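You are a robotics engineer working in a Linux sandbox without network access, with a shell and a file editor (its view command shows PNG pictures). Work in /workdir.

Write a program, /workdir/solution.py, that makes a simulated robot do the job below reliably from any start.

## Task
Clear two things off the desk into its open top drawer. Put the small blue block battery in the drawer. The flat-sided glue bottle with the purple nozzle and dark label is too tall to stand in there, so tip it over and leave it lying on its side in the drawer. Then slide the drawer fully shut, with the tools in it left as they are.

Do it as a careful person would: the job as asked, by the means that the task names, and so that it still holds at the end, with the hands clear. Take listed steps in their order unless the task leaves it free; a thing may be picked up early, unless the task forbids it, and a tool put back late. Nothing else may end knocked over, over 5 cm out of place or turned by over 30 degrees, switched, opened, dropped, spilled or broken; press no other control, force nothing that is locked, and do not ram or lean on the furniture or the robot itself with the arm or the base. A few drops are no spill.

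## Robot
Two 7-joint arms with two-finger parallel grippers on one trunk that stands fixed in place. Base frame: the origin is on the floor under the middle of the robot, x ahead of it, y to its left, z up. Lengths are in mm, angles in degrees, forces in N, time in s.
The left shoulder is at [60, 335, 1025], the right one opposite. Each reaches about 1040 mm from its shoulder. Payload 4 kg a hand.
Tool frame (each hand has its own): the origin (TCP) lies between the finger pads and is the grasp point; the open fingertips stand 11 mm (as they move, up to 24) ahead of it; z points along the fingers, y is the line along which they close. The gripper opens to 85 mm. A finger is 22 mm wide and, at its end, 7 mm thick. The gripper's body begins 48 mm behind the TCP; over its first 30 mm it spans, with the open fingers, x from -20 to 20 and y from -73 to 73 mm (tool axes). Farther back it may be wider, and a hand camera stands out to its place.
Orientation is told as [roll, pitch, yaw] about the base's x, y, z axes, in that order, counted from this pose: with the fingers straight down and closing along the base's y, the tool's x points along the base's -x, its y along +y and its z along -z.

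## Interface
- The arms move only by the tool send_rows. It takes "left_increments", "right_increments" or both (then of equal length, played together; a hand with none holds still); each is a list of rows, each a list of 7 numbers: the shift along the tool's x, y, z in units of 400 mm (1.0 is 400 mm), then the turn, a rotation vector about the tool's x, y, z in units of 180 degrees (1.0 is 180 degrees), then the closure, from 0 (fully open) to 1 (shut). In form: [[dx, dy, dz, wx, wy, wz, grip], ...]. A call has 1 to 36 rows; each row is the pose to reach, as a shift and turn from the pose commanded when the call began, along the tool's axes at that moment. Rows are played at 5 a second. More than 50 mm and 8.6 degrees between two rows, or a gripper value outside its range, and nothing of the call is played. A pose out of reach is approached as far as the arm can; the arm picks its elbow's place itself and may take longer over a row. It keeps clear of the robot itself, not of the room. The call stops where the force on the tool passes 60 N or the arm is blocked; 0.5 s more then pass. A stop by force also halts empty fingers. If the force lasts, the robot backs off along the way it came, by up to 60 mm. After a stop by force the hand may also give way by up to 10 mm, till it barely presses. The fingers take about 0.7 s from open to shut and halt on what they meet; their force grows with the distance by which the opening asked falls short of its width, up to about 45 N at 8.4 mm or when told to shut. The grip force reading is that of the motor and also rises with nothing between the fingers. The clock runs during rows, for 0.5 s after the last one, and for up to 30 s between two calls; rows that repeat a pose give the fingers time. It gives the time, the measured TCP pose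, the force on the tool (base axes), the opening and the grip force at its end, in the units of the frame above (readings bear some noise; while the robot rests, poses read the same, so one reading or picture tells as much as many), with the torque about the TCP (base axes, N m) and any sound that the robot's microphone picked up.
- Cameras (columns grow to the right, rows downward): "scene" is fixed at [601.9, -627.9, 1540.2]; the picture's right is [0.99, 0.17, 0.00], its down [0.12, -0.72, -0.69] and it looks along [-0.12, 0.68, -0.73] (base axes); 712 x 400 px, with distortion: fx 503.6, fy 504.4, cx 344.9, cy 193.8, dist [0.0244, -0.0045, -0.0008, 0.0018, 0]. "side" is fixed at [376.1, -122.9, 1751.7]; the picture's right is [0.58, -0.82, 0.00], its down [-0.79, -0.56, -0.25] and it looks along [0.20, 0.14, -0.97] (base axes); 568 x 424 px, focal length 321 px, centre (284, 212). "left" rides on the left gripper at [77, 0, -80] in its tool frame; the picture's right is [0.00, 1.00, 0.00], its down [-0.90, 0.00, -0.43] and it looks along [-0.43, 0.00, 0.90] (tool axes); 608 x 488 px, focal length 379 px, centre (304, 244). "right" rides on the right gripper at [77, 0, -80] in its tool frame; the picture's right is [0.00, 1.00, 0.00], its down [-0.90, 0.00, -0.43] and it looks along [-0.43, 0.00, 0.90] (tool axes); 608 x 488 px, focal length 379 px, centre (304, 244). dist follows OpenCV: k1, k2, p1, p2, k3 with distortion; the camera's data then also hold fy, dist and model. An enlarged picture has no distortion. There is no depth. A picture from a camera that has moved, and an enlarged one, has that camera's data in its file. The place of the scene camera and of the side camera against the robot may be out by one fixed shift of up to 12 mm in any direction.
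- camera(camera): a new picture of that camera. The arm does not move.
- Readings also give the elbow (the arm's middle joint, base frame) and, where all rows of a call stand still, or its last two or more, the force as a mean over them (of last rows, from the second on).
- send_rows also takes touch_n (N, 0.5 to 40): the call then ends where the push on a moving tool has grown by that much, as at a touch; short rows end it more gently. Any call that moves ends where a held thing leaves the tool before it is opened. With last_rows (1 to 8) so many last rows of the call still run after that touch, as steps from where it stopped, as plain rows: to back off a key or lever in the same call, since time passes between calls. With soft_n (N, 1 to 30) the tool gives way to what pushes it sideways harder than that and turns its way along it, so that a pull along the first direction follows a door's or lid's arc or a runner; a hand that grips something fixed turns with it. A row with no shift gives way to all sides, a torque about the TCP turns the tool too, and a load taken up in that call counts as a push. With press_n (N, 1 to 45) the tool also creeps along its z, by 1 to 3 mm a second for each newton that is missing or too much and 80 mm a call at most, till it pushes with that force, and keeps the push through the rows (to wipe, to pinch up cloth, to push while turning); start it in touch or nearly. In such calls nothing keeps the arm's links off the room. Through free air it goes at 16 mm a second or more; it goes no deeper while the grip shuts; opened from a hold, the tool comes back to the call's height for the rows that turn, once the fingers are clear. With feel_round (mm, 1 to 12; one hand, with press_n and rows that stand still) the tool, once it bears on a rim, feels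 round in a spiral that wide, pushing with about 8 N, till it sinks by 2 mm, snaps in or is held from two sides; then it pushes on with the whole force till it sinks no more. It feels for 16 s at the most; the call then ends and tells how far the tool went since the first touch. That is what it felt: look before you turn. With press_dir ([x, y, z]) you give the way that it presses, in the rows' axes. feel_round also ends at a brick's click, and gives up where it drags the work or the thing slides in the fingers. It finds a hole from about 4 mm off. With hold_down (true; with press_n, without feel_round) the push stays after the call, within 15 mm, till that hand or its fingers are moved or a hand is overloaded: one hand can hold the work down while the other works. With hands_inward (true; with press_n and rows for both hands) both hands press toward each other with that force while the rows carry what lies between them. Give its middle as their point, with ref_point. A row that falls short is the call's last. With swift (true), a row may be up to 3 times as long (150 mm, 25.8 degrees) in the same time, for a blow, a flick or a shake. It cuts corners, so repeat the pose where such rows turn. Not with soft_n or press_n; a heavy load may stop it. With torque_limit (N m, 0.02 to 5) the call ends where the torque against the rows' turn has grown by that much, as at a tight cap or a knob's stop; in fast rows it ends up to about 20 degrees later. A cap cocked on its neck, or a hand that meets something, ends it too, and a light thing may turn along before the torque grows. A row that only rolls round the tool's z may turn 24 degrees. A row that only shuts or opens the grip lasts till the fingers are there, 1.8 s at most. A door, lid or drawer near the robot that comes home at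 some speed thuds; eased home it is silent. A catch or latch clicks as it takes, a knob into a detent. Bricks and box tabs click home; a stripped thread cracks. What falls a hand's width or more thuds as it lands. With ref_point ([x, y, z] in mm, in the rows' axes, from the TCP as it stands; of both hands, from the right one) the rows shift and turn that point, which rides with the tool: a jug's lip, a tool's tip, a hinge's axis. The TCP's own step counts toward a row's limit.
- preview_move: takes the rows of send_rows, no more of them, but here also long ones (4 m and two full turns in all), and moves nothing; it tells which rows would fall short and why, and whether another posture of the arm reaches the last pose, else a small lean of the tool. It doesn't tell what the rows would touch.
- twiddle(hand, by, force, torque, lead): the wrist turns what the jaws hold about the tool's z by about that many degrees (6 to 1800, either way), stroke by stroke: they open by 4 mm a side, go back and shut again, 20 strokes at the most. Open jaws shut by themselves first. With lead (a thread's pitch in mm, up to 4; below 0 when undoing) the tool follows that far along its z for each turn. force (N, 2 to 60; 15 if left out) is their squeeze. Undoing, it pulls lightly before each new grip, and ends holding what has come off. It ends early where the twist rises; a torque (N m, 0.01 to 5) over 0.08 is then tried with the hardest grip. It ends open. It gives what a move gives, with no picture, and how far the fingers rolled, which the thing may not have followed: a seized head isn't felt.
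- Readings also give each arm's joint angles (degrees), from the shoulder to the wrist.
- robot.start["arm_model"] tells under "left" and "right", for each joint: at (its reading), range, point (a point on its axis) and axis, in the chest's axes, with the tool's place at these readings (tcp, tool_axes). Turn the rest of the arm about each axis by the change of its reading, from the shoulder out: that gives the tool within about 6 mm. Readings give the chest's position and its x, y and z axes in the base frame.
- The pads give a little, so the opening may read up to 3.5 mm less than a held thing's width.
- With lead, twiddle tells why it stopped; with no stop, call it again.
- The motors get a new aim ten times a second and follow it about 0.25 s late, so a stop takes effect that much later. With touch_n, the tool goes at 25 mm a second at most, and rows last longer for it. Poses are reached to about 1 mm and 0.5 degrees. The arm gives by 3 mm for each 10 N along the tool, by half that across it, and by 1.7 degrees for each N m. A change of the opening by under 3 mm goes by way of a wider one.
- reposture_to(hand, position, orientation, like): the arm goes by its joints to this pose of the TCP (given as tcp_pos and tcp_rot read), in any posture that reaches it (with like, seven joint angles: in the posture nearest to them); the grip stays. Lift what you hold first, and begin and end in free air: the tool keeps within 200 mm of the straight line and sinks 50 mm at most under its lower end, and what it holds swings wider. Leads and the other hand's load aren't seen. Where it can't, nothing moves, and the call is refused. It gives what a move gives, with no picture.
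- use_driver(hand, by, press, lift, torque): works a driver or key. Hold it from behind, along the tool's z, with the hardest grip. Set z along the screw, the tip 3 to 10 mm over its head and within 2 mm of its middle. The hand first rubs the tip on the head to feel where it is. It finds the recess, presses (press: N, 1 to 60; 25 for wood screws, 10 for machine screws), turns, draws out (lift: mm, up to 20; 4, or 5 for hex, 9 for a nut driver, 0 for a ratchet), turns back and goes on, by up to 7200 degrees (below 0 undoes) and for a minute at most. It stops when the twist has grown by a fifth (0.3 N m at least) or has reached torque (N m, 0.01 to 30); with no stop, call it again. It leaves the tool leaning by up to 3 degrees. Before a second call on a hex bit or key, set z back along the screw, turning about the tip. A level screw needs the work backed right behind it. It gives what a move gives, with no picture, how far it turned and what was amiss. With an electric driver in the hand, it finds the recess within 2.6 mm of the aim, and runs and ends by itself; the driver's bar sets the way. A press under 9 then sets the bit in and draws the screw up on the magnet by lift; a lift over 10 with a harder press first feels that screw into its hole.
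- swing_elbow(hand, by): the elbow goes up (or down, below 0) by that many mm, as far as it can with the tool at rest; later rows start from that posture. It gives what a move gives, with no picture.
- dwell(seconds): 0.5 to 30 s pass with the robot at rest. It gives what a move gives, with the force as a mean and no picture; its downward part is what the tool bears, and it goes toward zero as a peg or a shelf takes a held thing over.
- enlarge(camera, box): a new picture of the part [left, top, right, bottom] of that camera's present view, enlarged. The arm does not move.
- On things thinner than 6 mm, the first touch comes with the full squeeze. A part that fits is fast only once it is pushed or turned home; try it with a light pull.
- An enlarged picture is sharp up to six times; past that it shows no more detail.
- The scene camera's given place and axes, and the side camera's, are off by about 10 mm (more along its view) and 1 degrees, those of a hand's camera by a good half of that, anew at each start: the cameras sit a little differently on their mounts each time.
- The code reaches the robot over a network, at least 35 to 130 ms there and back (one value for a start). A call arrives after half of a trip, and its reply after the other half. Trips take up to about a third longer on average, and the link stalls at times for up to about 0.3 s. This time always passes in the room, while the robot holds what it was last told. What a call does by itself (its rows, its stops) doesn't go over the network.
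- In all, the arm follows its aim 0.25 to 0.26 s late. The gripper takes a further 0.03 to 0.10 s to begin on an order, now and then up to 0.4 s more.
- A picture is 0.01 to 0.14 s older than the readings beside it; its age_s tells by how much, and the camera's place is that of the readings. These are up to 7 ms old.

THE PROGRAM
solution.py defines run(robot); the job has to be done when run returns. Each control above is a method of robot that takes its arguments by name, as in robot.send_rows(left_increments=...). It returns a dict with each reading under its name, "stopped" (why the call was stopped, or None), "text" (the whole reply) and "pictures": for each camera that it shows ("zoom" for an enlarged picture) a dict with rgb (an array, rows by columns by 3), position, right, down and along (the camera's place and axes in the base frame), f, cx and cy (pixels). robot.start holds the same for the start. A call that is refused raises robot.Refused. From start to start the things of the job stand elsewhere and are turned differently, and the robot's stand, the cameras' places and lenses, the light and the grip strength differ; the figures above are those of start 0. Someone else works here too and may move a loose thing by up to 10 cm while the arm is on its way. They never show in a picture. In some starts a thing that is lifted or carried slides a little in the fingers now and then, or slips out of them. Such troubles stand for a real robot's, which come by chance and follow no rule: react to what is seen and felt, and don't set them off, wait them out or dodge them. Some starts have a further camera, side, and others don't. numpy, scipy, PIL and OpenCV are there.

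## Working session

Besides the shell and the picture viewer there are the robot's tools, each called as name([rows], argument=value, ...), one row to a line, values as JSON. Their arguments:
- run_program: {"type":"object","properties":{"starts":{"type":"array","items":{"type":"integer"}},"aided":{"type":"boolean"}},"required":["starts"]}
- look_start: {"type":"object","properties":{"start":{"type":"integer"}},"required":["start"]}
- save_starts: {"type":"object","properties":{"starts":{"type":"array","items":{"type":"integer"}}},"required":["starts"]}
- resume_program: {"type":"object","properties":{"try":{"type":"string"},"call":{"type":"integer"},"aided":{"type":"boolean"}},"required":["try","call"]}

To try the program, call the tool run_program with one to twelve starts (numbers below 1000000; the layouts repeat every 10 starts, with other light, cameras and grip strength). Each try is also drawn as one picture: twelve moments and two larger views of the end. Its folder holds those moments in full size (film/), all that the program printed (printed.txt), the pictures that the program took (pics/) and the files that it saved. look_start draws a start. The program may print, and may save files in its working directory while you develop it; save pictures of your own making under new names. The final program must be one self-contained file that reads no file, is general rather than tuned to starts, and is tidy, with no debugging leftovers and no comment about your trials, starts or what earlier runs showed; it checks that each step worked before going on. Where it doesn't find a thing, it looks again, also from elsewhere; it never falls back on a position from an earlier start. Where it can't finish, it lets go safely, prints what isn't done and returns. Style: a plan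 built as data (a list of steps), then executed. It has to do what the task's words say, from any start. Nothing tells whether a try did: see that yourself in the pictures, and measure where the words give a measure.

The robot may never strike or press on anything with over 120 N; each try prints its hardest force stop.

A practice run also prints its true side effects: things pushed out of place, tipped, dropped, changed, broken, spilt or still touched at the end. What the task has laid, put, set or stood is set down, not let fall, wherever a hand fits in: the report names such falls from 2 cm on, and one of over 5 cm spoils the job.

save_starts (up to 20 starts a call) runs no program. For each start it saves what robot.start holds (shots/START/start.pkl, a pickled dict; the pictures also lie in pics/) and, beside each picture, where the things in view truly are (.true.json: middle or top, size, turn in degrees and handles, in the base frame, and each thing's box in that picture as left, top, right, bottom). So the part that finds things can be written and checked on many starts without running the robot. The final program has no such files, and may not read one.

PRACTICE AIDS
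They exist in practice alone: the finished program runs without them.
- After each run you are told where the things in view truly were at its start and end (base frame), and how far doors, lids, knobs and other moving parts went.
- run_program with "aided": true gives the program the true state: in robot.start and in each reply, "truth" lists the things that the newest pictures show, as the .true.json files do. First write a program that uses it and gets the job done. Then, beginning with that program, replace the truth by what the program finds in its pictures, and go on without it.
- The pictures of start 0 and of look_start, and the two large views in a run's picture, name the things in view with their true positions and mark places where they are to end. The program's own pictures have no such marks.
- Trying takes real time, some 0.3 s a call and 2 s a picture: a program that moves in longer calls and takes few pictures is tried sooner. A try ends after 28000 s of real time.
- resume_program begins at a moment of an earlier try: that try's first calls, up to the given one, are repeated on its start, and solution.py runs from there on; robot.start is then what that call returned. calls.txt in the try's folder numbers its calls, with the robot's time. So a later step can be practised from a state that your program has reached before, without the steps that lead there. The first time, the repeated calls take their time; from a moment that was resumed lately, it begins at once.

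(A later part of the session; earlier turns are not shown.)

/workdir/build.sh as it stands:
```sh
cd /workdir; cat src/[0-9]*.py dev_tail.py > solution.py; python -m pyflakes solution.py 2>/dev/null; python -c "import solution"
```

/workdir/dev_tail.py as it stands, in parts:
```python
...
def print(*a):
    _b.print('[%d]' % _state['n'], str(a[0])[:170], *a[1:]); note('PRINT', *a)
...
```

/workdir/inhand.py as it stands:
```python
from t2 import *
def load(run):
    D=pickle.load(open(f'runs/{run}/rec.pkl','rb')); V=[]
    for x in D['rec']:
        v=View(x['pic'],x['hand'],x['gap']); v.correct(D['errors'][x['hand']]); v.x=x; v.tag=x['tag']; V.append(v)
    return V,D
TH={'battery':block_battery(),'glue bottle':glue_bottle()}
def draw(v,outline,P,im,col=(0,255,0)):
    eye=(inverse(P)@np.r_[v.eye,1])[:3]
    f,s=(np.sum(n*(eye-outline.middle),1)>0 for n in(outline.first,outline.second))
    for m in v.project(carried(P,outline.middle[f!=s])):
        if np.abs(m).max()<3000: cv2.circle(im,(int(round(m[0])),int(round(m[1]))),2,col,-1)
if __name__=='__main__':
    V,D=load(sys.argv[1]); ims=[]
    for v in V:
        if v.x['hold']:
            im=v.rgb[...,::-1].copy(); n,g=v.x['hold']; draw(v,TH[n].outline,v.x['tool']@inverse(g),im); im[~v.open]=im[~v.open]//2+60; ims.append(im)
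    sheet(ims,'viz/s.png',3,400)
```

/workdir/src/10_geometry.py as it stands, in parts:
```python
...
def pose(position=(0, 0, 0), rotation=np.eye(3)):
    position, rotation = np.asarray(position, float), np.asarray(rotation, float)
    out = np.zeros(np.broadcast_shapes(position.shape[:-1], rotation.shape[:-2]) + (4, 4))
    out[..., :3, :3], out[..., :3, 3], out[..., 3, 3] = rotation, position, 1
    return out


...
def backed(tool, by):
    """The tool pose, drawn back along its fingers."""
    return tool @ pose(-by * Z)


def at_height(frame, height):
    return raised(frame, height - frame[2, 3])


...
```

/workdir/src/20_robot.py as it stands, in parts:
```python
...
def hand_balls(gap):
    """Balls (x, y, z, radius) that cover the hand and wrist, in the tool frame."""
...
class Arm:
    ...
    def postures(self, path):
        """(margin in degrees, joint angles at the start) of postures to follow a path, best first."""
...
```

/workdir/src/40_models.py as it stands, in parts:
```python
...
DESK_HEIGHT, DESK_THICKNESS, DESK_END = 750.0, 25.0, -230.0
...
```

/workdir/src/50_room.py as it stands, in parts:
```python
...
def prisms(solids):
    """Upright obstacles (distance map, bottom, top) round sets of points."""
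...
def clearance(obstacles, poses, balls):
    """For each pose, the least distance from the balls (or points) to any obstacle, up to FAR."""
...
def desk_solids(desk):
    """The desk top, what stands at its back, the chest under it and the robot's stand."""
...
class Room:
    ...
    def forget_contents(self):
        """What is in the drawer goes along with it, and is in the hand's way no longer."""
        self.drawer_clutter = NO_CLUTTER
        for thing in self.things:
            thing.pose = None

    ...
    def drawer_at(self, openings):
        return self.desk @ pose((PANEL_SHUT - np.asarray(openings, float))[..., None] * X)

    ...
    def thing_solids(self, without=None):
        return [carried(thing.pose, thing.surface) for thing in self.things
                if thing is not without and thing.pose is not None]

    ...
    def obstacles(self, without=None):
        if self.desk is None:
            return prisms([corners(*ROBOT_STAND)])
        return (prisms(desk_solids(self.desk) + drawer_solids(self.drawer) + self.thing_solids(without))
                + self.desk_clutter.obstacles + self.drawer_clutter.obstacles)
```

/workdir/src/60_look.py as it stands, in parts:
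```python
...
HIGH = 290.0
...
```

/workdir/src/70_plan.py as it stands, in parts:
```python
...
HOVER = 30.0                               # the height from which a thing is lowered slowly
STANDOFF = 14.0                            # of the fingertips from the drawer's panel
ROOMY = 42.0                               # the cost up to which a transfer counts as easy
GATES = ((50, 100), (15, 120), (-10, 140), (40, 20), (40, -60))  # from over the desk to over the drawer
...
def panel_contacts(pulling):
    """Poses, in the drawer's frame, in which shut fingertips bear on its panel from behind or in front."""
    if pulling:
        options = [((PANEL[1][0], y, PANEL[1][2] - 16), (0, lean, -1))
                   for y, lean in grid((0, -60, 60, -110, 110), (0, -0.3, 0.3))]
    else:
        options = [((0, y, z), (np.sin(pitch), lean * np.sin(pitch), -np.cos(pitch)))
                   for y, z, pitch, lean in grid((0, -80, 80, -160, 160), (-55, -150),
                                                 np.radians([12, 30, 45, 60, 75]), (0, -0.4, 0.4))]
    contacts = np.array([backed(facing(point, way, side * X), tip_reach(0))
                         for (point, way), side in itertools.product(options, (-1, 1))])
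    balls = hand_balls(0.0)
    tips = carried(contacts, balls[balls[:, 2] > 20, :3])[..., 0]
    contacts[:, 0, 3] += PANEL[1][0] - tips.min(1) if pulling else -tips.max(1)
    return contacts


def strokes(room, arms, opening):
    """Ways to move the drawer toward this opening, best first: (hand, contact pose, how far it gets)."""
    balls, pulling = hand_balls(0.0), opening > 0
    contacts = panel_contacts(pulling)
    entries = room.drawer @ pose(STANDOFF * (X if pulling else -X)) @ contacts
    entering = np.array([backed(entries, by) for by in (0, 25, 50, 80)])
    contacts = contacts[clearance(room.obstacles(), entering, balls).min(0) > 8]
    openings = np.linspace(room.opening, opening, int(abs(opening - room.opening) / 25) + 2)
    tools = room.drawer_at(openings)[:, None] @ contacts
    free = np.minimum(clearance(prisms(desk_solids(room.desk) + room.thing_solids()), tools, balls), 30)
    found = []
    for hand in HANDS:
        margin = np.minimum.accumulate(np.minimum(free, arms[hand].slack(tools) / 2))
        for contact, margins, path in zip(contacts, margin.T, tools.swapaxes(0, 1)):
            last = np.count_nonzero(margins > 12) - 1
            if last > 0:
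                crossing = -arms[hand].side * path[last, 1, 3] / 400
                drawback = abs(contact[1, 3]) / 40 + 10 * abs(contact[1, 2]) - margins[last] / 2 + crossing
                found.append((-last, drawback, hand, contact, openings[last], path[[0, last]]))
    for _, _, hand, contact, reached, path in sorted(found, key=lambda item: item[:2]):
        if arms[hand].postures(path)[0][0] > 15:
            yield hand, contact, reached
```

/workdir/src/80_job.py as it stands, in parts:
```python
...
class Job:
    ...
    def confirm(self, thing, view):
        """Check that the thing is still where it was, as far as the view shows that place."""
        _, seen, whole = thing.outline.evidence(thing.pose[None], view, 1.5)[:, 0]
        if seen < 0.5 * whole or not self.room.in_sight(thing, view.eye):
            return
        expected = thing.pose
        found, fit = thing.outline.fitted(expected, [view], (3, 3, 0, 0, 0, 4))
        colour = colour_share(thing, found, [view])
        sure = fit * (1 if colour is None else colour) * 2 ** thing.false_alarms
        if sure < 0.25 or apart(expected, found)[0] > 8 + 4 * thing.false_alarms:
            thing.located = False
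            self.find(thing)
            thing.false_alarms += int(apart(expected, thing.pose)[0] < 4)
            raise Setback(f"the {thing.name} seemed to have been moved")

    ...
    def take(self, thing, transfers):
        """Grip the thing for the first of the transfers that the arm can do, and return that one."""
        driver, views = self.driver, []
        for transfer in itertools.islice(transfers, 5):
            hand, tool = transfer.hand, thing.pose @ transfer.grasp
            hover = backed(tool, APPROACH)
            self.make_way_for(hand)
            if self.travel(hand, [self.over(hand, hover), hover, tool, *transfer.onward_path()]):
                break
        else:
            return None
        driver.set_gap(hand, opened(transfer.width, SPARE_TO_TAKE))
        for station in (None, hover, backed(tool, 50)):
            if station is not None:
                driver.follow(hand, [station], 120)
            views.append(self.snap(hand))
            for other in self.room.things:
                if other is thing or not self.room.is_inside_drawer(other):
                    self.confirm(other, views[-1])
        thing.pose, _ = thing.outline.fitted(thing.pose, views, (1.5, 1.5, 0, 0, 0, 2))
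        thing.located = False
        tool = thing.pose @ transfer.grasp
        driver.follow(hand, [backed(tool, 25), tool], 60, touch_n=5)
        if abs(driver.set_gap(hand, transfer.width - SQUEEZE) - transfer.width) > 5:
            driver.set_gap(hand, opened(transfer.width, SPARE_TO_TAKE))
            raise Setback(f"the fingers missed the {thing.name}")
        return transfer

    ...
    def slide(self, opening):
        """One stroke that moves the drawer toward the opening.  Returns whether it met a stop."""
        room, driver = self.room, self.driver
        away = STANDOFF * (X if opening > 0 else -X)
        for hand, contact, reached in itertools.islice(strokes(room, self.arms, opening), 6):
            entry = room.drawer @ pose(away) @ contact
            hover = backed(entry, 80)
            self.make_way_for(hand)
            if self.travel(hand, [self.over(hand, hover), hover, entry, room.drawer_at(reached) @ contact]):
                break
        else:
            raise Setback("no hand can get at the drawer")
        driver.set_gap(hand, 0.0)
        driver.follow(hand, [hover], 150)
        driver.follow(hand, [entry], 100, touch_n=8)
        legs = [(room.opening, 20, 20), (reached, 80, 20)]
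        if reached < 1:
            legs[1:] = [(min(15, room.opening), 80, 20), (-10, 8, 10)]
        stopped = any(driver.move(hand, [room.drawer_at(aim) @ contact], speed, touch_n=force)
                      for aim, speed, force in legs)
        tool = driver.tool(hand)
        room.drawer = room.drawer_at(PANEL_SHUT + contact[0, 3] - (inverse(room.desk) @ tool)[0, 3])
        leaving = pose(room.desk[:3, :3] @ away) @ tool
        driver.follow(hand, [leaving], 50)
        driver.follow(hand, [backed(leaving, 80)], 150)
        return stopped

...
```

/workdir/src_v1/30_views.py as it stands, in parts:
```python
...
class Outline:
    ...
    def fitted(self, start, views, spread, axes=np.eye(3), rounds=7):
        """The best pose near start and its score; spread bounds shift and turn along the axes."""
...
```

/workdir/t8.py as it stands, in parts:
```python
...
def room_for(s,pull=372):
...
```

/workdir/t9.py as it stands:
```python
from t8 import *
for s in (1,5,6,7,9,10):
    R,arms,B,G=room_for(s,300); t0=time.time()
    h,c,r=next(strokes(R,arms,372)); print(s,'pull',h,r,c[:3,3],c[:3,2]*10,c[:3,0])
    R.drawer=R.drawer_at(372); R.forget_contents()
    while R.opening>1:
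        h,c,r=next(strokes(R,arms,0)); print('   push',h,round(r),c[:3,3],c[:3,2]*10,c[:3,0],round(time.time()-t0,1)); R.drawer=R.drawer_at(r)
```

```bash
cd /workdir && python t9.py; for s in 4 5 6 7 8 9; do echo == $s; grep -n "slid drawer\|PRINT\|cpu" runs/008_start$s/log.txt; done; grep -A1 "slide" runs/008_start7/replies.txt | tail -60 | cut -c1-420 | tail -40
```

```text
1 pull right 372.0 [ 29.   0. -23.] [  0.   0. -10.] [-1.  0.  0.]
   push left 50 [-24.7   0.  -38. ] [ 7.1  0.  -7.1] [0.7 0.  0.7] 0.5
   push right 0 [ -26.3    0.  -138. ] [ 8.7  0.  -5. ] [-0.5  0.  -0.9] 0.8
5 pull right 372.0 [ 29.   0. -23.] [  0.   0. -10.] [-1.  0.  0.]
   push left 74 [-15.7   0.  -31.5] [ 2.1  0.  -9.8] [1.  0.  0.2] 0.6
   push right 0 [ -26.3    0.  -138. ] [ 8.7  0.  -5. ] [-0.5  0.  -0.9] 1.0
6 pull right 372.0 [ 29.   0. -23.] [  0.   0. -10.] [-1.  0.  0.]
   push right 0 [ -26.3    0.  -138. ] [ 8.7  0.  -5. ] [-0.5  0.  -0.9] 0.8
7 pull left 372.0 [ 29.   0. -23.] [  0.   0. -10.] [-1.  0.  0.]
   push left 0 [ -26.4  -88.6 -144.2] [ 9.   3.6 -2.4] [-0.4  0.7 -0.5] 0.7
9 pull left 372.0 [ 29.   0. -23.] [  0.   0. -10.] [-1.  0.  0.]
   push left 74 [-15.7   2.  -31.6] [ 2.1 -0.8 -9.7] [1.  0.  0.2] 0.6
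   push right 0 [ -26.3    0.  -138. ] [ 8.7  0.  -5. ] [-0.5  0.  -0.9] 0.9
10 pull right 372.0 [ 29.   0. -23.] [  0.   0. -10.] [-1.  0.  0.]
   push left 50 [-24.7   0.  -38. ] [ 7.1  0.  -7.1] [0.7 0.  0.7] 0.7
   push right 0 [ -26.3    0.  -138. ] [ 8.7  0.  -5. ] [-0.5  0.  -0.9] 1.0
== 4
8:[45] slid drawer False 370.0
35:[129] slid drawer False 49.3
37:[145] slid drawer True 1.1
38:[148] PRINT Done.
39:[148] cpu 60 t 357.9
== 5
6:[40] slid drawer False 371.8
48:[167] slid drawer False 74.2
49:[180] slid drawer True 0.2
50:[183] PRINT Done.
51:[183] cpu 90 t 416.7
== 6
8:[45] slid drawer False 369.9
35:[133] slid drawer True -1.0
36:[136] PRINT Done.
37:[136] cpu 58 t 319.7
== 7
7:[40] slid drawer False 370.4
17:[66] PRINT carrying the battery: the left hand was stopped on its way: stopped in row 19 (left hand): the held thing left the tool; the commanded pose is now the measured one
44:[137] PRINT slide the drawer shut: the left hand was stopped on its way: it fell short
54:[162] slid drawer False 25.5
55:[173] slid drawer True 1.1
56:[176] PRINT Done.
57:[176] cpu 76 t 432.4
== 8
6:[41] slid drawer False 370.5
36:[136] slid drawer False 49.7
38:[152] slid drawer True 0.7
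40:[156] PRINT Done.
41:[156] cpu 63 t 413.3
== 9
6:[39] slid drawer False 369.7
34:[124] slid drawer False 76.6
39:[148] slid drawer True 0.8
40:[151] PRINT Done.
41:[151] cpu 70 t 363.6
[154] preview_move can_follow<<genexpr><travel<slide<<genexpr> {'left_increments': 4} 
    every row is in reach
[155] send_rows move<follow<travel<slide<<genexpr> {'left_increments': 5} 
    t: 370.1 | left_tcp_pos: [420.0, -44.9, 1040.7] | left_tcp_rot: [0.1, -44.8, 44.9] | left_wrist_force: [0.2, 0.9, 0.3] | left_torque: [0.03, 0.02, 0.0] | left_finger_gap: 0.0 | left_finger_force: 21.1 | left_joint angles: [68.5, 39.3, -0.2, 67.2, 40.4, 94.0, 61.7] | left_elbow: [160.6, 84.3, 1353.8] | right_tcp_pos: [381.0, -481.2, 1098.6] | right_tcp_rot: [0.2, -0.1, -49.9] | right_wrist_force: [-0.8, 0.4, -0.8]
[156] send_rows set_gap<slide<<genexpr><shut<succeeds {'left_increments': 3} 
    t: 371.3 | left_tcp_pos: [419.9, -44.9, 1041.0] | left_tcp_rot: [0.1, -44.7, 44.9] | left_wrist_force: [0.6, 0.9, -0.5] | left_mean force: [0.27, 0.13, 0.14] | left_torque: [0.0, 0.0, 0.03] | left_finger_gap: 0.0 | left_finger_force: 20.5 | left_joint angles: [68.5, 39.3, -0.2, 67.3, 40.4, 94.0, 61.7] | left_elbow: [164.9, 87.8, 1351.4] | right_tcp_pos: [381.0, -481.2, 1098.5] | right_tcp_rot: [0.1, -0.1, -49.9] 
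[157] send_rows move<follow<slide<<genexpr><shut {'left_increments': 16} 
    t: 375.1 | left_tcp_pos: [424.1, -42.7, 670.8] | left_tcp_rot: [0.2, -44.9, 45.0] | left_wrist_force: [0.2, 0.9, -0.8] | left_torque: [0.0, 0.01, -0.02] | left_finger_gap: 0.0 | left_finger_force: 21.5 | left_joint angles: [68.9, 71.9, 1.4, 75.7, 45.1, 62.8, 34.3] | left_elbow: [209.3, -42.9, 1156.3] | right_tcp_pos: [381.0, -481.2, 1098.6] | right_tcp_rot: [0.1, -0.1, -49.9] | right_wrist_force: [0.2, -0.2, -1.1
[158] send_rows move<follow<slide<<genexpr><shut {'left_increments': 7, 'touch_n': 8} 
    t: 378.9 | left_tcp_pos: [460.2, -4.6, 616.1] | left_tcp_rot: [0.1, -45.4, 45.0] | left_wrist_force: [0.4, 0.4, 0.0] | left_torque: [0.0, 0.02, -0.01] | left_finger_gap: 0.0 | left_finger_force: 21.2 | left_joint angles: [65.7, 77.4, 4.2, 76.6, 48.5, 55.5, 31.8] | left_elbow: [236.5, -41.6, 1118.3] | right_tcp_pos: [381.0, -481.2, 1098.6] | right_tcp_rot: [0.1, -0.1, -49.9] | right_wrist_force: [0.2, 0.7, 0.0] | 
[159] send_rows move<<genexpr><slide<<genexpr><shut {'left_increments': 7, 'touch_n': 20} 
    t: 380.9 | left_tcp_pos: [471.6, 3.7, 618.0] | left_tcp_rot: [0.1, -44.8, 44.5] | left_wrist_force: [-0.7, -1.4, 0.1] | left_torque: [0.03, 0.04, -0.01] | left_finger_gap: 0.0 | left_finger_force: 21.7 | left_joint angles: [64.3, 76.6, 4.6, 78.2, 49.7, 53.4, 32.3] | left_elbow: [240.6, -34.8, 1123.2] | right_tcp_pos: [381.0, -481.2, 1098.6] | right_tcp_rot: [0.1, -0.1, -49.9] | right_wrist_force: [-0.7, 0.2, 0.3]
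[160] send_rows move<<genexpr><slide<<genexpr><shut {'left_increments': 25, 'touch_n': 20} 
    t: 395.6 | left_tcp_pos: [714.8, 247.7, 617.6] | left_tcp_rot: [-0.3, -45.0, 45.2] | left_wrist_force: [-1.9, -3.3, 1.3] | left_torque: [-0.01, 0.01, -0.05] | left_finger_gap: 0.0 | left_finger_force: 23.5 | left_joint angles: [34.1, 78.1, 16.1, 76.2, 64.5, 31.1, 44.7] | left_elbow: [401.5, 103.9, 1110.6] | right_tcp_pos: [381.0, -481.2, 1098.6] | right_tcp_rot: [0.1, -0.1, -49.9] | right_wrist_force: [0.2, -0.7,
[161] send_rows move<follow<slide<<genexpr><shut {'left_increments': 5} 
    t: 397.2 | left_tcp_pos: [705.8, 240.2, 616.8] | left_tcp_rot: [-0.2, -45.0, 45.2] | left_wrist_force: [0.1, -0.1, 0.6] | left_torque: [0.02, -0.02, 0.0] | left_finger_gap: 0.0 | left_finger_force: 21.3 | left_joint angles: [35.3, 78.0, 16.1, 77.1, 64.3, 31.5, 43.6] | left_elbow: [397.3, 94.6, 1112.9] | right_tcp_pos: [381.0, -481.2, 1098.5] | right_tcp_rot: [0.1, -0.1, -49.9] | right_wrist_force: [-0.6, 0.5, 1.1
[162] send_rows move<follow<slide<<genexpr><shut {'left_increments': 6} 
    t: 399.0 | left_tcp_pos: [664.8, 198.1, 673.8] | left_tcp_rot: [-0.5, -45.0, 45.3] | left_wrist_force: [0.6, -0.5, -0.7] | left_torque: [0.0, -0.01, 0.0] | left_finger_gap: 0.0 | left_finger_force: 21.2 | left_joint angles: [40.9, 69.7, 14.5, 84.9, 62.6, 35.2, 42.8] | left_elbow: [364.8, 73.4, 1170.1] | right_tcp_pos: [381.0, -481.2, 1098.5] | right_tcp_rot: [0.1, -0.1, -49.9] | right_wrist_force: [-0.4, 0.2, -0.
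[163] send_rows move<follow<travel<slide<<genexpr> {'left_increments': 16} 
    t: 403.3 | left_tcp_pos: [664.4, 196.0, 1039.7] | left_tcp_rot: [-0.5, -45.0, 45.3] | left_wrist_force: [0.1, 0.4, 0.3] | left_torque: [-0.03, 0.01, -0.02] | left_finger_gap: 0.0 | left_finger_force: 20.9 | left_joint angles: [34.0, 34.6, 2.4, 76.3, 47.4, 65.7, 83.7] | left_elbow: [263.2, 201.4, 1373.9] | right_tcp_pos: [381.0, -481.2, 1098.6] | right_tcp_rot: [0.1, -0.1, -49.9] | right_wrist_force: [0.0, 0.5, 0.
[164] preview_move can_follow<travel<slide<<genexpr><shut {'left_increments': 4} 
    every row is in reach
[165] send_rows move<follow<travel<slide<<genexpr> {'left_increments': 7} 
    t: 405.4 | left_tcp_pos: [540.8, 302.1, 1040.8] | left_tcp_rot: [-0.3, -60.0, 45.3] | left_wrist_force: [1.0, -0.7, -0.3] | left_torque: [0.01, 0.02, 0.05] | left_finger_gap: 0.0 | left_finger_force: 21.7 | left_joint angles: [45.4, 19.9, 11.4, 116.0, 71.2, 59.6, 51.9] | left_elbow: [165.8, 232.3, 1418.7] | right_tcp_pos: [381.0, -481.1, 1098.5] | right_tcp_rot: [0.1, -0.1, -49.9] | right_wrist_force: [-0.3, -0.3
[166] send_rows set_gap<slide<<genexpr><shut<succeeds {'left_increments': 3} 
    t: 406.6 | left_tcp_pos: [541.0, 302.1, 1040.6] | left_tcp_rot: [-0.2, -60.0, 45.3] | left_wrist_force: [0.0, 0.5, 0.4] | left_mean force: [-0.07, 0.05, -0.07] | left_torque: [0.04, -0.01, -0.01] | left_finger_gap: 0.0 | left_finger_force: 20.9 | left_joint angles: [45.4, 20.0, 11.4, 115.9, 71.1, 59.6, 51.9] | left_elbow: [167.5, 230.1, 1419.6] | right_tcp_pos: [381.0, -481.1, 1098.6] | right_tcp_rot: [0.1, -0.1,
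[167] send_rows move<follow<slide<<genexpr><shut {'left_increments': 16} 
    t: 410.4 | left_tcp_pos: [541.0, 302.3, 651.0] | left_tcp_rot: [-0.1, -60.1, 45.0] | left_wrist_force: [0.2, 0.7, -0.4] | left_torque: [0.01, 0.01, 0.02] | left_finger_gap: 0.0 | left_finger_force: 20.8 | left_joint angles: [44.4, 77.8, 9.7, 111.5, 100.5, 51.7, -12.4] | left_elbow: [358.4, 44.5, 1111.5] | right_tcp_pos: [381.0, -481.2, 1098.6] | right_tcp_rot: [0.1, -0.1, -49.9] | right_wrist_force: [-0.9, -0.2, 
[168] send_rows move<follow<slide<<genexpr><shut {'left_increments': 7, 'touch_n': 8} 
    t: 414.4 | left_tcp_pos: [591.3, 349.7, 611.4] | left_tcp_rot: [-0.1, -60.1, 45.0] | left_wrist_force: [-0.9, 0.3, -0.1] | left_torque: [-0.01, -0.01, -0.05] | left_finger_gap: 0.0 | left_finger_force: 21.3 | left_joint angles: [37.6, 83.7, 14.1, 104.2, 107.9, 48.2, -13.4] | left_elbow: [395.7, 79.2, 1067.9] | right_tcp_pos: [381.0, -481.2, 1098.6] | right_tcp_rot: [0.1, -0.1, -49.9] | right_wrist_force: [-0.2, -
[169] send_rows move<<genexpr><slide<<genexpr><shut {'left_increments': 7, 'touch_n': 20} 
    t: 416.4 | left_tcp_pos: [599.6, 360.4, 611.5] | left_tcp_rot: [-0.1, -60.1, 45.0] | left_wrist_force: [0.5, 0.9, 0.2] | left_torque: [-0.04, -0.02, 0.01] | left_finger_gap: 0.0 | left_finger_force: 21.1 | left_joint angles: [36.2, 83.8, 14.9, 103.8, 109.6, 47.6, -13.6] | left_elbow: [401.3, 89.6, 1065.8] | right_tcp_pos: [381.0, -481.2, 1098.6] | right_tcp_rot: [0.1, -0.1, -49.9] | right_wrist_force: [0.0, 0.8, 
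[170] send_rows move<<genexpr><slide<<genexpr><shut {'left_increments': 4, 'touch_n': 20} 
    t: 417.9 | left_tcp_pos: [606.3, 365.4, 611.4] | left_tcp_rot: [0.8, -59.9, 44.3] | left_wrist_force: [-3.1, -2.2, 1.2] | left_torque: [0.04, 0.03, 0.01] | left_finger_gap: 0.0 | left_finger_force: 23.4 | left_joint angles: [35.3, 83.6, 15.4, 103.0, 109.8, 46.8, -12.2] | left_elbow: [406.9, 92.5, 1069.9] | right_tcp_pos: [380.9, -481.2, 1098.6] | right_tcp_rot: [0.1, -0.1, -49.9] | right_wrist_force: [0.0, 1.0, 0
[171] send_rows move<<genexpr><slide<<genexpr><shut {'left_increments': 21, 'touch_n': 10} 
    t: 421.7 | left_tcp_pos: [618.0, 377.1, 611.4] | left_tcp_rot: [0.1, -59.7, 44.8] | left_wrist_force: [-0.7, -0.4, 0.3] | left_torque: [0.0, 0.05, 0.0] | left_finger_gap: 0.0 | left_finger_force: 20.9 | left_joint angles: [33.4, 83.6, 16.1, 102.1, 111.9, 46.0, -12.4] | left_elbow: [409.6, 102.8, 1070.7] | right_tcp_pos: [381.0, -481.2, 1098.6] | right_tcp_rot: [0.1, -0.1, -49.9] | right_wrist_force: [0.2, 0.9, -0
[172] send_rows move<follow<slide<<genexpr><shut {'left_increments': 5} 
    t: 423.3 | left_tcp_pos: [608.8, 367.4, 611.1] | left_tcp_rot: [0.1, -59.6, 44.8] | left_wrist_force: [-0.3, 1.0, -0.7] | left_torque: [0.01, -0.02, 0.0] | left_finger_gap: 0.0 | left_finger_force: 20.8 | left_joint angles: [34.7, 83.5, 15.3, 102.9, 110.7, 46.7, -12.7] | left_elbow: [405.6, 98.7, 1070.4] | right_tcp_pos: [381.0, -481.2, 1098.6] | right_tcp_rot: [0.1, -0.1, -49.9] | right_wrist_force: [-0.6, 0.6, 
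[173] send_rows move<follow<slide<<genexpr><shut {'left_increments': 6} 
    t: 425.1 | left_tcp_pos: [558.6, 318.7, 651.8] | left_tcp_rot: [0.0, -60.0, 44.8] | left_wrist_force: [-0.2, 0.7, 0.7] | left_torque: [0.01, 0.03, -0.01] | left_finger_gap: 0.0 | left_finger_force: 20.9 | left_joint angles: [42.1, 77.8, 11.5, 110.8, 103.5, 50.3, -12.3] | left_elbow: [368.8, 58.4, 1112.0] | right_tcp_pos: [381.0, -481.2, 1098.5] | right_tcp_rot: [0.1, -0.1, -49.9] | right_wrist_force: [0.1, -0.3, 
```

```bash
cd /workdir && python - <<'EOF'
import re
p='src/70_plan.py'; s=open(p).read()
old=s[s.index('def strokes('):]
new='''def strokes(room, arms, opening):
    """Ways to move the drawer toward this opening, best first: (hand, contact pose, how far it gets)."""
    balls, pulling = hand_balls(0.0), opening > 0
    contacts = panel_contacts(pulling)
    entries = room.drawer @ pose(STANDOFF * (X if pulling else -X)) @ contacts
    entering = np.array([backed(entries, by) for by in (0, 25, 50, STROKE_APPROACH)])
    roomy = clearance(room.obstacles(), entering, balls).min(0) > 8
    contacts, hovers = contacts[roomy], entering[-1, roomy]
    openings = np.linspace(room.opening, opening, int(abs(opening - room.opening) / 25) + 2)
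    tools = room.drawer_at(openings)[:, None] @ contacts
    free = np.minimum(clearance(prisms(desk_solids(room.desk) + room.thing_solids()), tools, balls), 30)
    found = []
    for hand, arm in arms.items():
        slack = np.minimum(arm.slack(tools), arm.slack(hovers))
        margin = np.minimum.accumulate(np.minimum(free, slack / 3))
        for contact, hover, margins, path in zip(contacts, hovers, margin.T, tools.swapaxes(0, 1)):
            last = np.count_nonzero(margins > 12) - 1
            if last > 0:
                crossing = -arm.side * path[last, 1, 3] / 400
                askew = abs(contact[1, 3]) / 40 + 10 * abs(contact[1, 2])
                cost = abs(opening - openings[last]) / (2 if pulling else 12) + askew + crossing - margins[last] / 2
                found.append((cost, hand, contact, openings[last], [hover, path[0], path[last]]))
    for _, hand, contact, reached, path in sorted(found, key=lambda item: item[0]):
        if arms[hand].postures([at_height(path[0], DESK_HEIGHT + HIGH), *path])[0][0] > 20:
            yield hand, contact, reached
'''
s=s.replace(old,new)
s=s.replace('''STANDOFF = 14.0                            # of the fingertips from the drawer's panel
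''','''STANDOFF = 14.0                            # of the fingertips from the drawer's panel ...
STROKE_APPROACH = 80.0                     # ... and their straight way there
''')
s=s.replace("np.radians([12, 30, 45, 60, 75])","np.radians([12, 30, 45, 60])")
open(p,'w').write(s)
p='src/80_job.py'; s=open(p).read()
s=s.replace("hover = backed(entry, 80)","hover = backed(entry, STROKE_APPROACH)").replace("backed(leaving, 80)","backed(leaving, STROKE_APPROACH)")
open(p,'w').write(s)
EOF
cat > t9.py <<'EOF'
from t8 import *
for s in (1,2,3,4,5,6,7,8,9,10):
    R,arms,B,G=room_for(s,300); t0=time.time()
    h,c,r=next(strokes(R,arms,372)); print(s,'pull',h,r,c[:3,3],c[:3,2]*10,c[:3,0])
    R.drawer=R.drawer_at(372); R.forget_contents()
    while R.opening>1:
        h,c,r=next(strokes(R,arms,0)); 
        path=[backed(R.drawer@c,80),R.drawer@c,R.drawer_at(r)@c]
        print('   push',h,round(r),c[:3,3],c[:3,2]*10,c[:3,0],round(time.time()-t0,1),'slack',arms[h].slack(np.array(path)), 'post',round(arms[h].postures(path)[0][0])); R.drawer=R.drawer_at(r)
EOF
python t9.py
```

```text
1 pull left 372.0 [ 29.   0. -23.] [  0.   0. -10.] [-1.  0.  0.]
   push left 50 [-24.7   0.  -38. ] [ 7.1  0.  -7.1] [0.7 0.  0.7] 0.6 slack [120.7 127.7 136.5] post 79
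   push left 0 [ -26.3    0.  -138. ] [ 8.7  0.  -5. ] [-0.5  0.  -0.9] 1.0 slack [139.7 117.7  90.8] post 67
2 pull left 372.0 [ 29.   0. -23.] [  0.   0. -10.] [-1.  0.  0.]
   push left 50 [-24.7   0.  -38. ] [ 7.1  0.  -7.1] [0.7 0.  0.7] 0.5 slack [121.  127.8 136.8] post 78
   push left 0 [ -26.3    0.  -138. ] [ 8.7  0.  -5. ] [-0.5  0.  -0.9] 0.8 slack [139.7 117.8  91.1] post 67
3 pull left 372.0 [ 29.   0. -23.] [  0.   0. -10.] [-1.  0.  0.]
   push left 50 [-24.7   0.  -38. ] [ 7.1  0.  -7.1] [0.7 0.  0.7] 0.7 slack [120.8 127.8 136.6] post 79
   push left 0 [ -26.3    0.  -138. ] [ 8.7  0.  -5. ] [-0.5  0.  -0.9] 1.1 slack [139.7 117.7  90.9] post 67
4 pull left 372.0 [ 29.   0. -23.] [  0.   0. -10.] [-1.  0.  0.]
   push left 50 [-24.7   0.  -38. ] [ 7.1  0.  -7.1] [0.7 0.  0.7] 0.6 slack [120.3 127.4 135.7] post 79
   push left 0 [ -26.3    0.  -138. ] [ 8.7  0.  -5. ] [-0.5  0.  -0.9] 1.0 slack [139.6 117.5  90.1] post 67
5 pull left 372.0 [ 29.   0. -23.] [  0.   0. -10.] [-1.  0.  0.]
   push left 74 [-15.7   2.  -31.6] [ 2.1 -0.8 -9.7] [1.  0.  0.2] 0.5 slack [118.9 122.6 101.8] post 80
   push left 0 [ -26.3    0.  -138. ] [ 8.7  0.  -5. ] [-0.5  0.  -0.9] 0.8 slack [143.6 124.3 117.6] post 67
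6 pull right 372.0 [ 29.   0. -23.] [  0.   0. -10.] [-1.  0.  0.]
   push right 25 [ -26.3  -80.  -138. ] [ 8.7  0.  -5. ] [0.5 0.  0.9] 0.8 slack [105.4 125.3  93.8] post 95
   push right 0 [ -26.3    0.  -138. ] [ 8.7  0.  -5. ] [-0.5  0.  -0.9] 1.1 slack [144.3 121.2 117.3] post 38
7 pull left 372.0 [ 29. -60. -23.] [  0.   0. -10.] [-1.  0.  0.]
   push left 25 [ -24.7 -160.  -133. ] [ 7.1  0.  -7.1] [-0.7  0.  -0.7] 0.7 slack [149.8 146.2 145.2] post 95
   push left 0 [ -26.3    0.  -138. ] [ 8.7  0.  -5. ] [-0.5  0.  -0.9] 1.0 slack [104.6 126.5 131. ] post 60
8 pull right 372.0 [ 29.   0. -23.] [  0.   0. -10.] [-1.  0.  0.]
   push left 74 [-15.7   2.  -31.6] [ 2.1 -0.8 -9.7] [-1.  -0.  -0.2] 0.6 slack [104.1 108.6  94.7] post 64
   push right 0 [ -26.3    0.  -138. ] [ 8.7  0.  -5. ] [-0.5  0.  -0.9] 0.9 slack [ 95.4 131.1 130.1] post 33
9 pull left 372.0 [ 29.   0. -23.] [  0.   0. -10.] [-1.  0.  0.]
   push left 74 [-15.7  80.  -31.5] [ 2.1  0.  -9.8] [1.  0.  0.2] 0.6 slack [121.3 121.  105. ] post 82
   push left 0 [ -26.3    0.  -138. ] [ 8.7  0.  -5. ] [-0.5  0.  -0.9] 0.9 slack [137.5 115.   81.4] post 77
10 pull left 372.0 [ 29.  60. -23.] [  0.   0. -10.] [-1.  0.  0.]
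   push left 50 [-24.7   0.  -38. ] [ 7.1  0.  -7.1] [0.7 0.  0.7] 0.6 slack [152.3 159.1  97.7] post 76
   push right 0 [ -26.3   80.  -138. ] [ 8.7  0.  -5. ] [-0.5  0.  -0.9] 1.0 slack [ 96.9 131.1 130.5] post 30
```

```bash
cd /workdir && python - <<'EOF'
p='src/70_plan.py'; s=open(p).read()
s=s.replace("""                askew = abs(contact[1, 3]) / 40 + 10 * abs(contact[1, 2])
                cost = abs(opening - openings[last]) / (2 if pulling else 12) + askew + crossing - margins[last] / 2
""","""                askew = abs(contact[1, 3]) / 40 + 10 * abs(contact[1, 2])
                undone = abs(opening - openings[last]) / (2 if pulling else 12)
                cost = undone + askew + crossing - margins[last] / 4
""")
open(p,'w').write(s)
p='src/80_job.py'; s=open(p).read()
s=s.replace("if seen < 0.5 * whole or","if seen < 0.3 * whole or").replace("if sure < 0.25 or","if sure < 0.42 or")
s=s.replace("thing.pose, _ = thing.outline.fitted(thing.pose, views, (1.5, 1.5, 0, 0, 0, 2))","thing.pose, _ = thing.outline.fitted(thing.pose, views, (1.5, 1.5, 0, 0, 0, 2))")
open(p,'w').write(s)
EOF
python t9.py; cat t14.py; grep -h confirm runs/008_start*/log.txt | head -70
```

```text
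1 pull left 372.0 [ 29.   0. -23.] [  0.   0. -10.] [-1.  0.  0.]
   push left 50 [-24.7   0.  -38. ] [ 7.1  0.  -7.1] [0.7 0.  0.7] 0.6 slack [120.7 127.7 136.5] post 79
   push left 0 [ -26.3    0.  -138. ] [ 8.7  0.  -5. ] [-0.5  0.  -0.9] 0.9 slack [139.7 117.7  90.8] post 67
2 pull right 372.0 [ 29.   0. -23.] [  0.   0. -10.] [-1.  0.  0.]
   push left 50 [-24.7   0.  -38. ] [ 7.1  0.  -7.1] [0.7 0.  0.7] 0.6 slack [121.  127.8 136.8] post 78
   push left 0 [ -26.3    0.  -138. ] [ 8.7  0.  -5. ] [-0.5  0.  -0.9] 1.0 slack [139.7 117.8  91.1] post 67
3 pull left 372.0 [ 29.   0. -23.] [  0.   0. -10.] [-1.  0.  0.]
   push left 50 [-24.7   0.  -38. ] [ 7.1  0.  -7.1] [0.7 0.  0.7] 0.5 slack [120.8 127.8 136.6] post 79
   push left 0 [ -26.3    0.  -138. ] [ 8.7  0.  -5. ] [-0.5  0.  -0.9] 0.8 slack [139.7 117.7  90.9] post 67
4 pull left 372.0 [ 29.   0. -23.] [  0.   0. -10.] [-1.  0.  0.]
   push left 50 [-24.7   0.  -38. ] [ 7.1  0.  -7.1] [0.7 0.  0.7] 0.5 slack [120.3 127.4 135.7] post 79
   push left 0 [ -26.3    0.  -138. ] [ 8.7  0.  -5. ] [-0.5  0.  -0.9] 0.9 slack [139.6 117.5  90.1] post 67
5 pull left 372.0 [ 29.   0. -23.] [  0.   0. -10.] [-1.  0.  0.]
   push left 74 [-15.7   0.  -31.5] [ 2.1  0.  -9.8] [1.  0.  0.2] 0.6 slack [138.9 138.7  83. ] post 85
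   push left 0 [ -26.3    0.  -138. ] [ 8.7  0.  -5. ] [-0.5  0.  -0.9] 1.0 slack [143.6 124.3 117.6] post 67
6 pull right 372.0 [ 29.   0. -23.] [  0.   0. -10.] [-1.  0.  0.]
   push right 0 [ -26.3    0.  -138. ] [ 8.7  0.  -5. ] [-0.5  0.  -0.9] 0.8 slack [ 67.1  88.9 117.3] post 39
7 pull left 372.0 [ 29.   0. -23.] [  0.   0. -10.] [-1.  0.  0.]
   push left 50 [-24.7   0.  -38. ] [ 7.1  0.  -7.1] [-0.7  0.  -0.7] 0.7 slack [104.1  93.9  92.1] post 69
   push left 0 [ -26.3    0.  -138. ] [ 8.7  0.  -5. ] [-0.5  0.  -0.9] 1.1 slack [102.9 122.6 131. ] post 60
8 pull right 372.0 [ 29.   0. -23.] [  0.   0. -10.] [-1.  0.  0.]
   push left 50 [-24.7   0.  -38. ] [ 7.1  0.  -7.1] [0.7 0.  0.7] 0.6 slack [ 90.8  98.2 173.2] post 82
   push right 0 [ -26.3    0.  -138. ] [ 8.7  0.  -5. ] [-0.5  0.  -0.9] 0.9 slack [103.8 131.2 130.1] post 33
9 pull left 372.0 [ 29.   0. -23.] [  0.   0. -10.] [-1.  0.  0.]
   push left 74 [-15.7  80.  -31.5] [ 2.1  0.  -9.8] [1.  0.  0.2] 0.7 slack [121.3 121.  105. ] post 82
   push left 0 [ -26.3    0.  -138. ] [ 8.7  0.  -5. ] [-0.5  0.  -0.9] 1.2 slack [137.5 115.   81.4] post 77
10 pull right 372.0 [ 29.   0. -23.] [  0.   0. -10.] [-1.  0.  0.]
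   push left 50 [-24.7   0.  -38. ] [ 7.1  0.  -7.1] [0.7 0.  0.7] 0.7 slack [152.3 159.1  97.7] post 76
   push right 0 [ -26.3    0.  -138. ] [ 8.7  0.  -5. ] [-0.5  0.  -0.9] 1.1 slack [ 73.  115.3 131.1] post 28
from inhand import *
rng=np.random.default_rng(1); res={0:[],1:[]}
for run in sys.argv[1:]:
    V,D=load(run)
    for v in V:
        if v.tag!='take': continue
        for k,th in enumerate(TH.values()):
            P=v.x['poses'][k]
            if P[2,3]<750 and k==0: continue
            for r in (12,16,22,30,45,70,100):
                a=rng.uniform(0,6.3); Q=pose((r*np.cos(a),r*np.sin(a),0))@P@yawed(rng.uniform(-15,15))
                _, seen, whole = th.outline.evidence(Q[None], v, 1.5)[:, 0]
                if seen<0.3*whole: continue
                found, fit = th.outline.fitted(Q, [v], (3, 3, 0, 0, 0, 4)); c=colour_share(th,found,[v])
                res[k].append((r,seen/whole,fit*(1 if c is None else c),apart(Q,found)[0],apart(P,found)[0],c is None))
for k in res:
    R=np.array(res[k]); R=R[(R[:,3]<8)&(R[:,4]>5)]; print(k,len(res[k]),len(R),[(t,int((R[:,2]>t).sum())) for t in (.25,.3,.35,.4,.45,.5)]); print(np.round(R[np.argsort(-R[:,2])[:6]]*[1,100,100,1,1,1]))
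[68]   confirm battery seen 1.00 sight True fit 0.69 colour 1 [0.6 0.4]
[68]   confirm glue bottle seen 0.18 sight True fit 0.42 colour None [0.4 0. ]
[70]   confirm battery seen 1.00 sight True fit 0.75 colour 1 [1.2 0.3]
[70]   confirm glue bottle seen 0.05 sight True fit 0.18 colour None [1.5 3.7]
[72]   confirm battery seen 1.00 sight True fit 0.86 colour 1 [1.1 0.4]
[72]   confirm glue bottle seen 0.00 sight True fit 0.11 colour None [15.   8.5]
[96]   confirm glue bottle seen 1.00 sight True fit 0.62 colour 1 [1.2 0.8]
[98]   confirm glue bottle seen 0.86 sight True fit 0.76 colour 1 [2.9 0.1]
[100]   confirm glue bottle seen 0.85 sight True fit 0.72 colour None [2.1 1. ]
[63]   confirm battery seen 1.00 sight True fit 0.58 colour 1 [0.3 2.2]
[63]   confirm glue bottle seen 1.00 sight True fit 0.76 colour 1 [0.5 1.2]
[65]   confirm battery seen 1.00 sight True fit 0.74 colour 1 [0.4 2.9]
[65]   confirm glue bottle seen 0.46 sight True fit 0.73 colour None [2.2 1.3]
[67]   confirm battery seen 1.00 sight True fit 0.79 colour 1 [1.2 2.6]
[67]   confirm glue bottle seen 0.20 sight True fit 0.60 colour None [4.8 1.2]
[94]   confirm glue bottle seen 1.00 sight True fit 0.60 colour 1 [0.5 0.3]
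[96]   confirm glue bottle seen 0.99 sight True fit 0.71 colour 1 [0.8 0.9]
[98]   confirm glue bottle seen 0.97 sight True fit 0.72 colour 1 [1.  0.7]
[123]   confirm glue bottle seen 0.95 sight True fit 0.70 colour 1 [0.5 2.3]
[125]   confirm glue bottle seen 0.85 sight True fit 0.81 colour 1 [1.  2.4]
[127]   confirm glue bottle seen 0.84 sight True fit 0.72 colour None [0.8 0.5]
[68]   confirm battery seen 1.00 sight True fit 0.73 colour 1 [1.2 0.9]
[68]   confirm glue bottle seen 1.00 sight True fit 0.80 colour 1 [1.6 0.2]
[70]   confirm battery seen 1.00 sight True fit 0.80 colour 1 [1.7 1. ]
[70]   confirm glue bottle seen 0.36 sight True fit 0.76 colour None [2.8 0. ]
[72]   confirm battery seen 1.00 sight True fit 0.79 colour 1 [2.2 1.2]
[72]   confirm glue bottle seen 0.18 sight True fit 0.62 colour None [3.8 0.5]
[94]   confirm glue bottle seen 0.35 sight True fit 0.69 colour 1 [1.7 0.8]
[96]   confirm glue bottle seen 1.00 sight True fit 0.71 colour 1 [1.5 4. ]
[98]   confirm glue bottle seen 0.75 sight True fit 0.71 colour None [1.2 2.6]
[58]   confirm battery seen 1.00 sight True fit 0.69 colour 1 [1.4 2.7]
[58]   confirm glue bottle seen 0.94 sight True fit 0.63 colour 1 [2.1 1.2]
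[60]   confirm battery seen 1.00 sight True fit 0.81 colour 1 [1.3 2.6]
[60]   confirm glue bottle seen 0.20 sight True fit 0.53 colour None [4.6 1.1]
[62]   confirm battery seen 1.00 sight True fit 0.84 colour 1 [1.4 3.1]
[62]   confirm glue bottle seen 0.00 sight True fit 0.00 colour None [4.2 3.1]
[81]   confirm battery seen 1.00 sight True fit 0.70 colour 1 [0.6 2.9]
[81]   confirm glue bottle seen 1.00 sight True fit 0.61 colour 1 [0.9 2.3]
[83]   confirm battery seen 1.00 sight True fit 0.84 colour 1 [1. 4.]
[83]   confirm glue bottle seen 0.39 sight True fit 0.68 colour None [1.3 1.6]
[85]   confirm battery seen 1.00 sight True fit 0.86 colour 1 [1.  3.9]
[85]   confirm glue bottle seen 0.16 sight True fit 0.55 colour None [3.7 3.1]
[106]   confirm glue bottle seen 0.38 sight True fit 0.75 colour 1 [2.6 0.2]
[108]   confirm glue bottle seen 1.00 sight True fit 0.77 colour 1 [0.2 1.5]
[110]   confirm glue bottle seen 0.87 sight True fit 0.73 colour 0.9090909090909091 [0.1 1.7]
[64]   confirm battery seen 1.00 sight True fit 0.78 colour 1 [0.2 2.8]
[64]   confirm glue bottle seen 1.00 sight True fit 0.52 colour 1 [0.7 0. ]
[66]   confirm battery seen 1.00 sight True fit 0.79 colour 1 [0.8 2.2]
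[66]   confirm glue bottle seen 0.56 sight True fit 0.69 colour None [1.4 0.1]
[68]   confirm battery seen 1.00 sight True fit 0.88 colour 1 [0.8 2.5]
[68]   confirm glue bottle seen 0.49 sight True fit 0.72 colour None [1.4 0.3]
[95]   confirm glue bottle seen 0.91 sight True fit 0.68 colour 1 [1.4 0.3]
[97]   confirm glue bottle seen 0.92 sight True fit 0.83 colour 1 [0.9 3.3]
[99]   confirm glue bottle seen 0.88 sight True fit 0.84 colour 1 [0.7 0.6]
[58]   confirm battery seen 1.00 sight True fit 0.79 colour 1 [0.8 0.4]
[58]   confirm glue bottle seen 0.00 sight True fit 0.00 colour None [4.2 3.1]
[60]   confirm battery seen 1.00 sight True fit 0.81 colour 1 [1.1 0.7]
[60]   confirm glue bottle seen 0.00 sight True fit 0.00 colour None [4.2 3.1]
[62]   confirm battery seen 1.00 sight True fit 0.80 colour 1 [1.1 0.6]
[62]   confirm glue bottle seen 0.00 sight True fit 0.00 colour None [4.2 3.1]
[88]   confirm glue bottle seen 0.79 sight True fit 0.72 colour 1 [0.7 0.3]
[90]   confirm glue bottle seen 0.95 sight True fit 0.81 colour 1 [2.2 1.9]
[92]   confirm glue bottle seen 0.92 sight True fit 0.80 colour 1 [1.9 2. ]
```

```bash
cd /workdir && sed -i 's/thing.outline.fitted(thing.pose, views, (1.5, 1.5, 0, 0, 0, 2))/thing.outline.fitted(thing.pose, views, (2.5, 2.5, 0, 0, 0, 3), rounds=9)/' src/80_job.py && sh build.sh
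```

```text
(no output)
```

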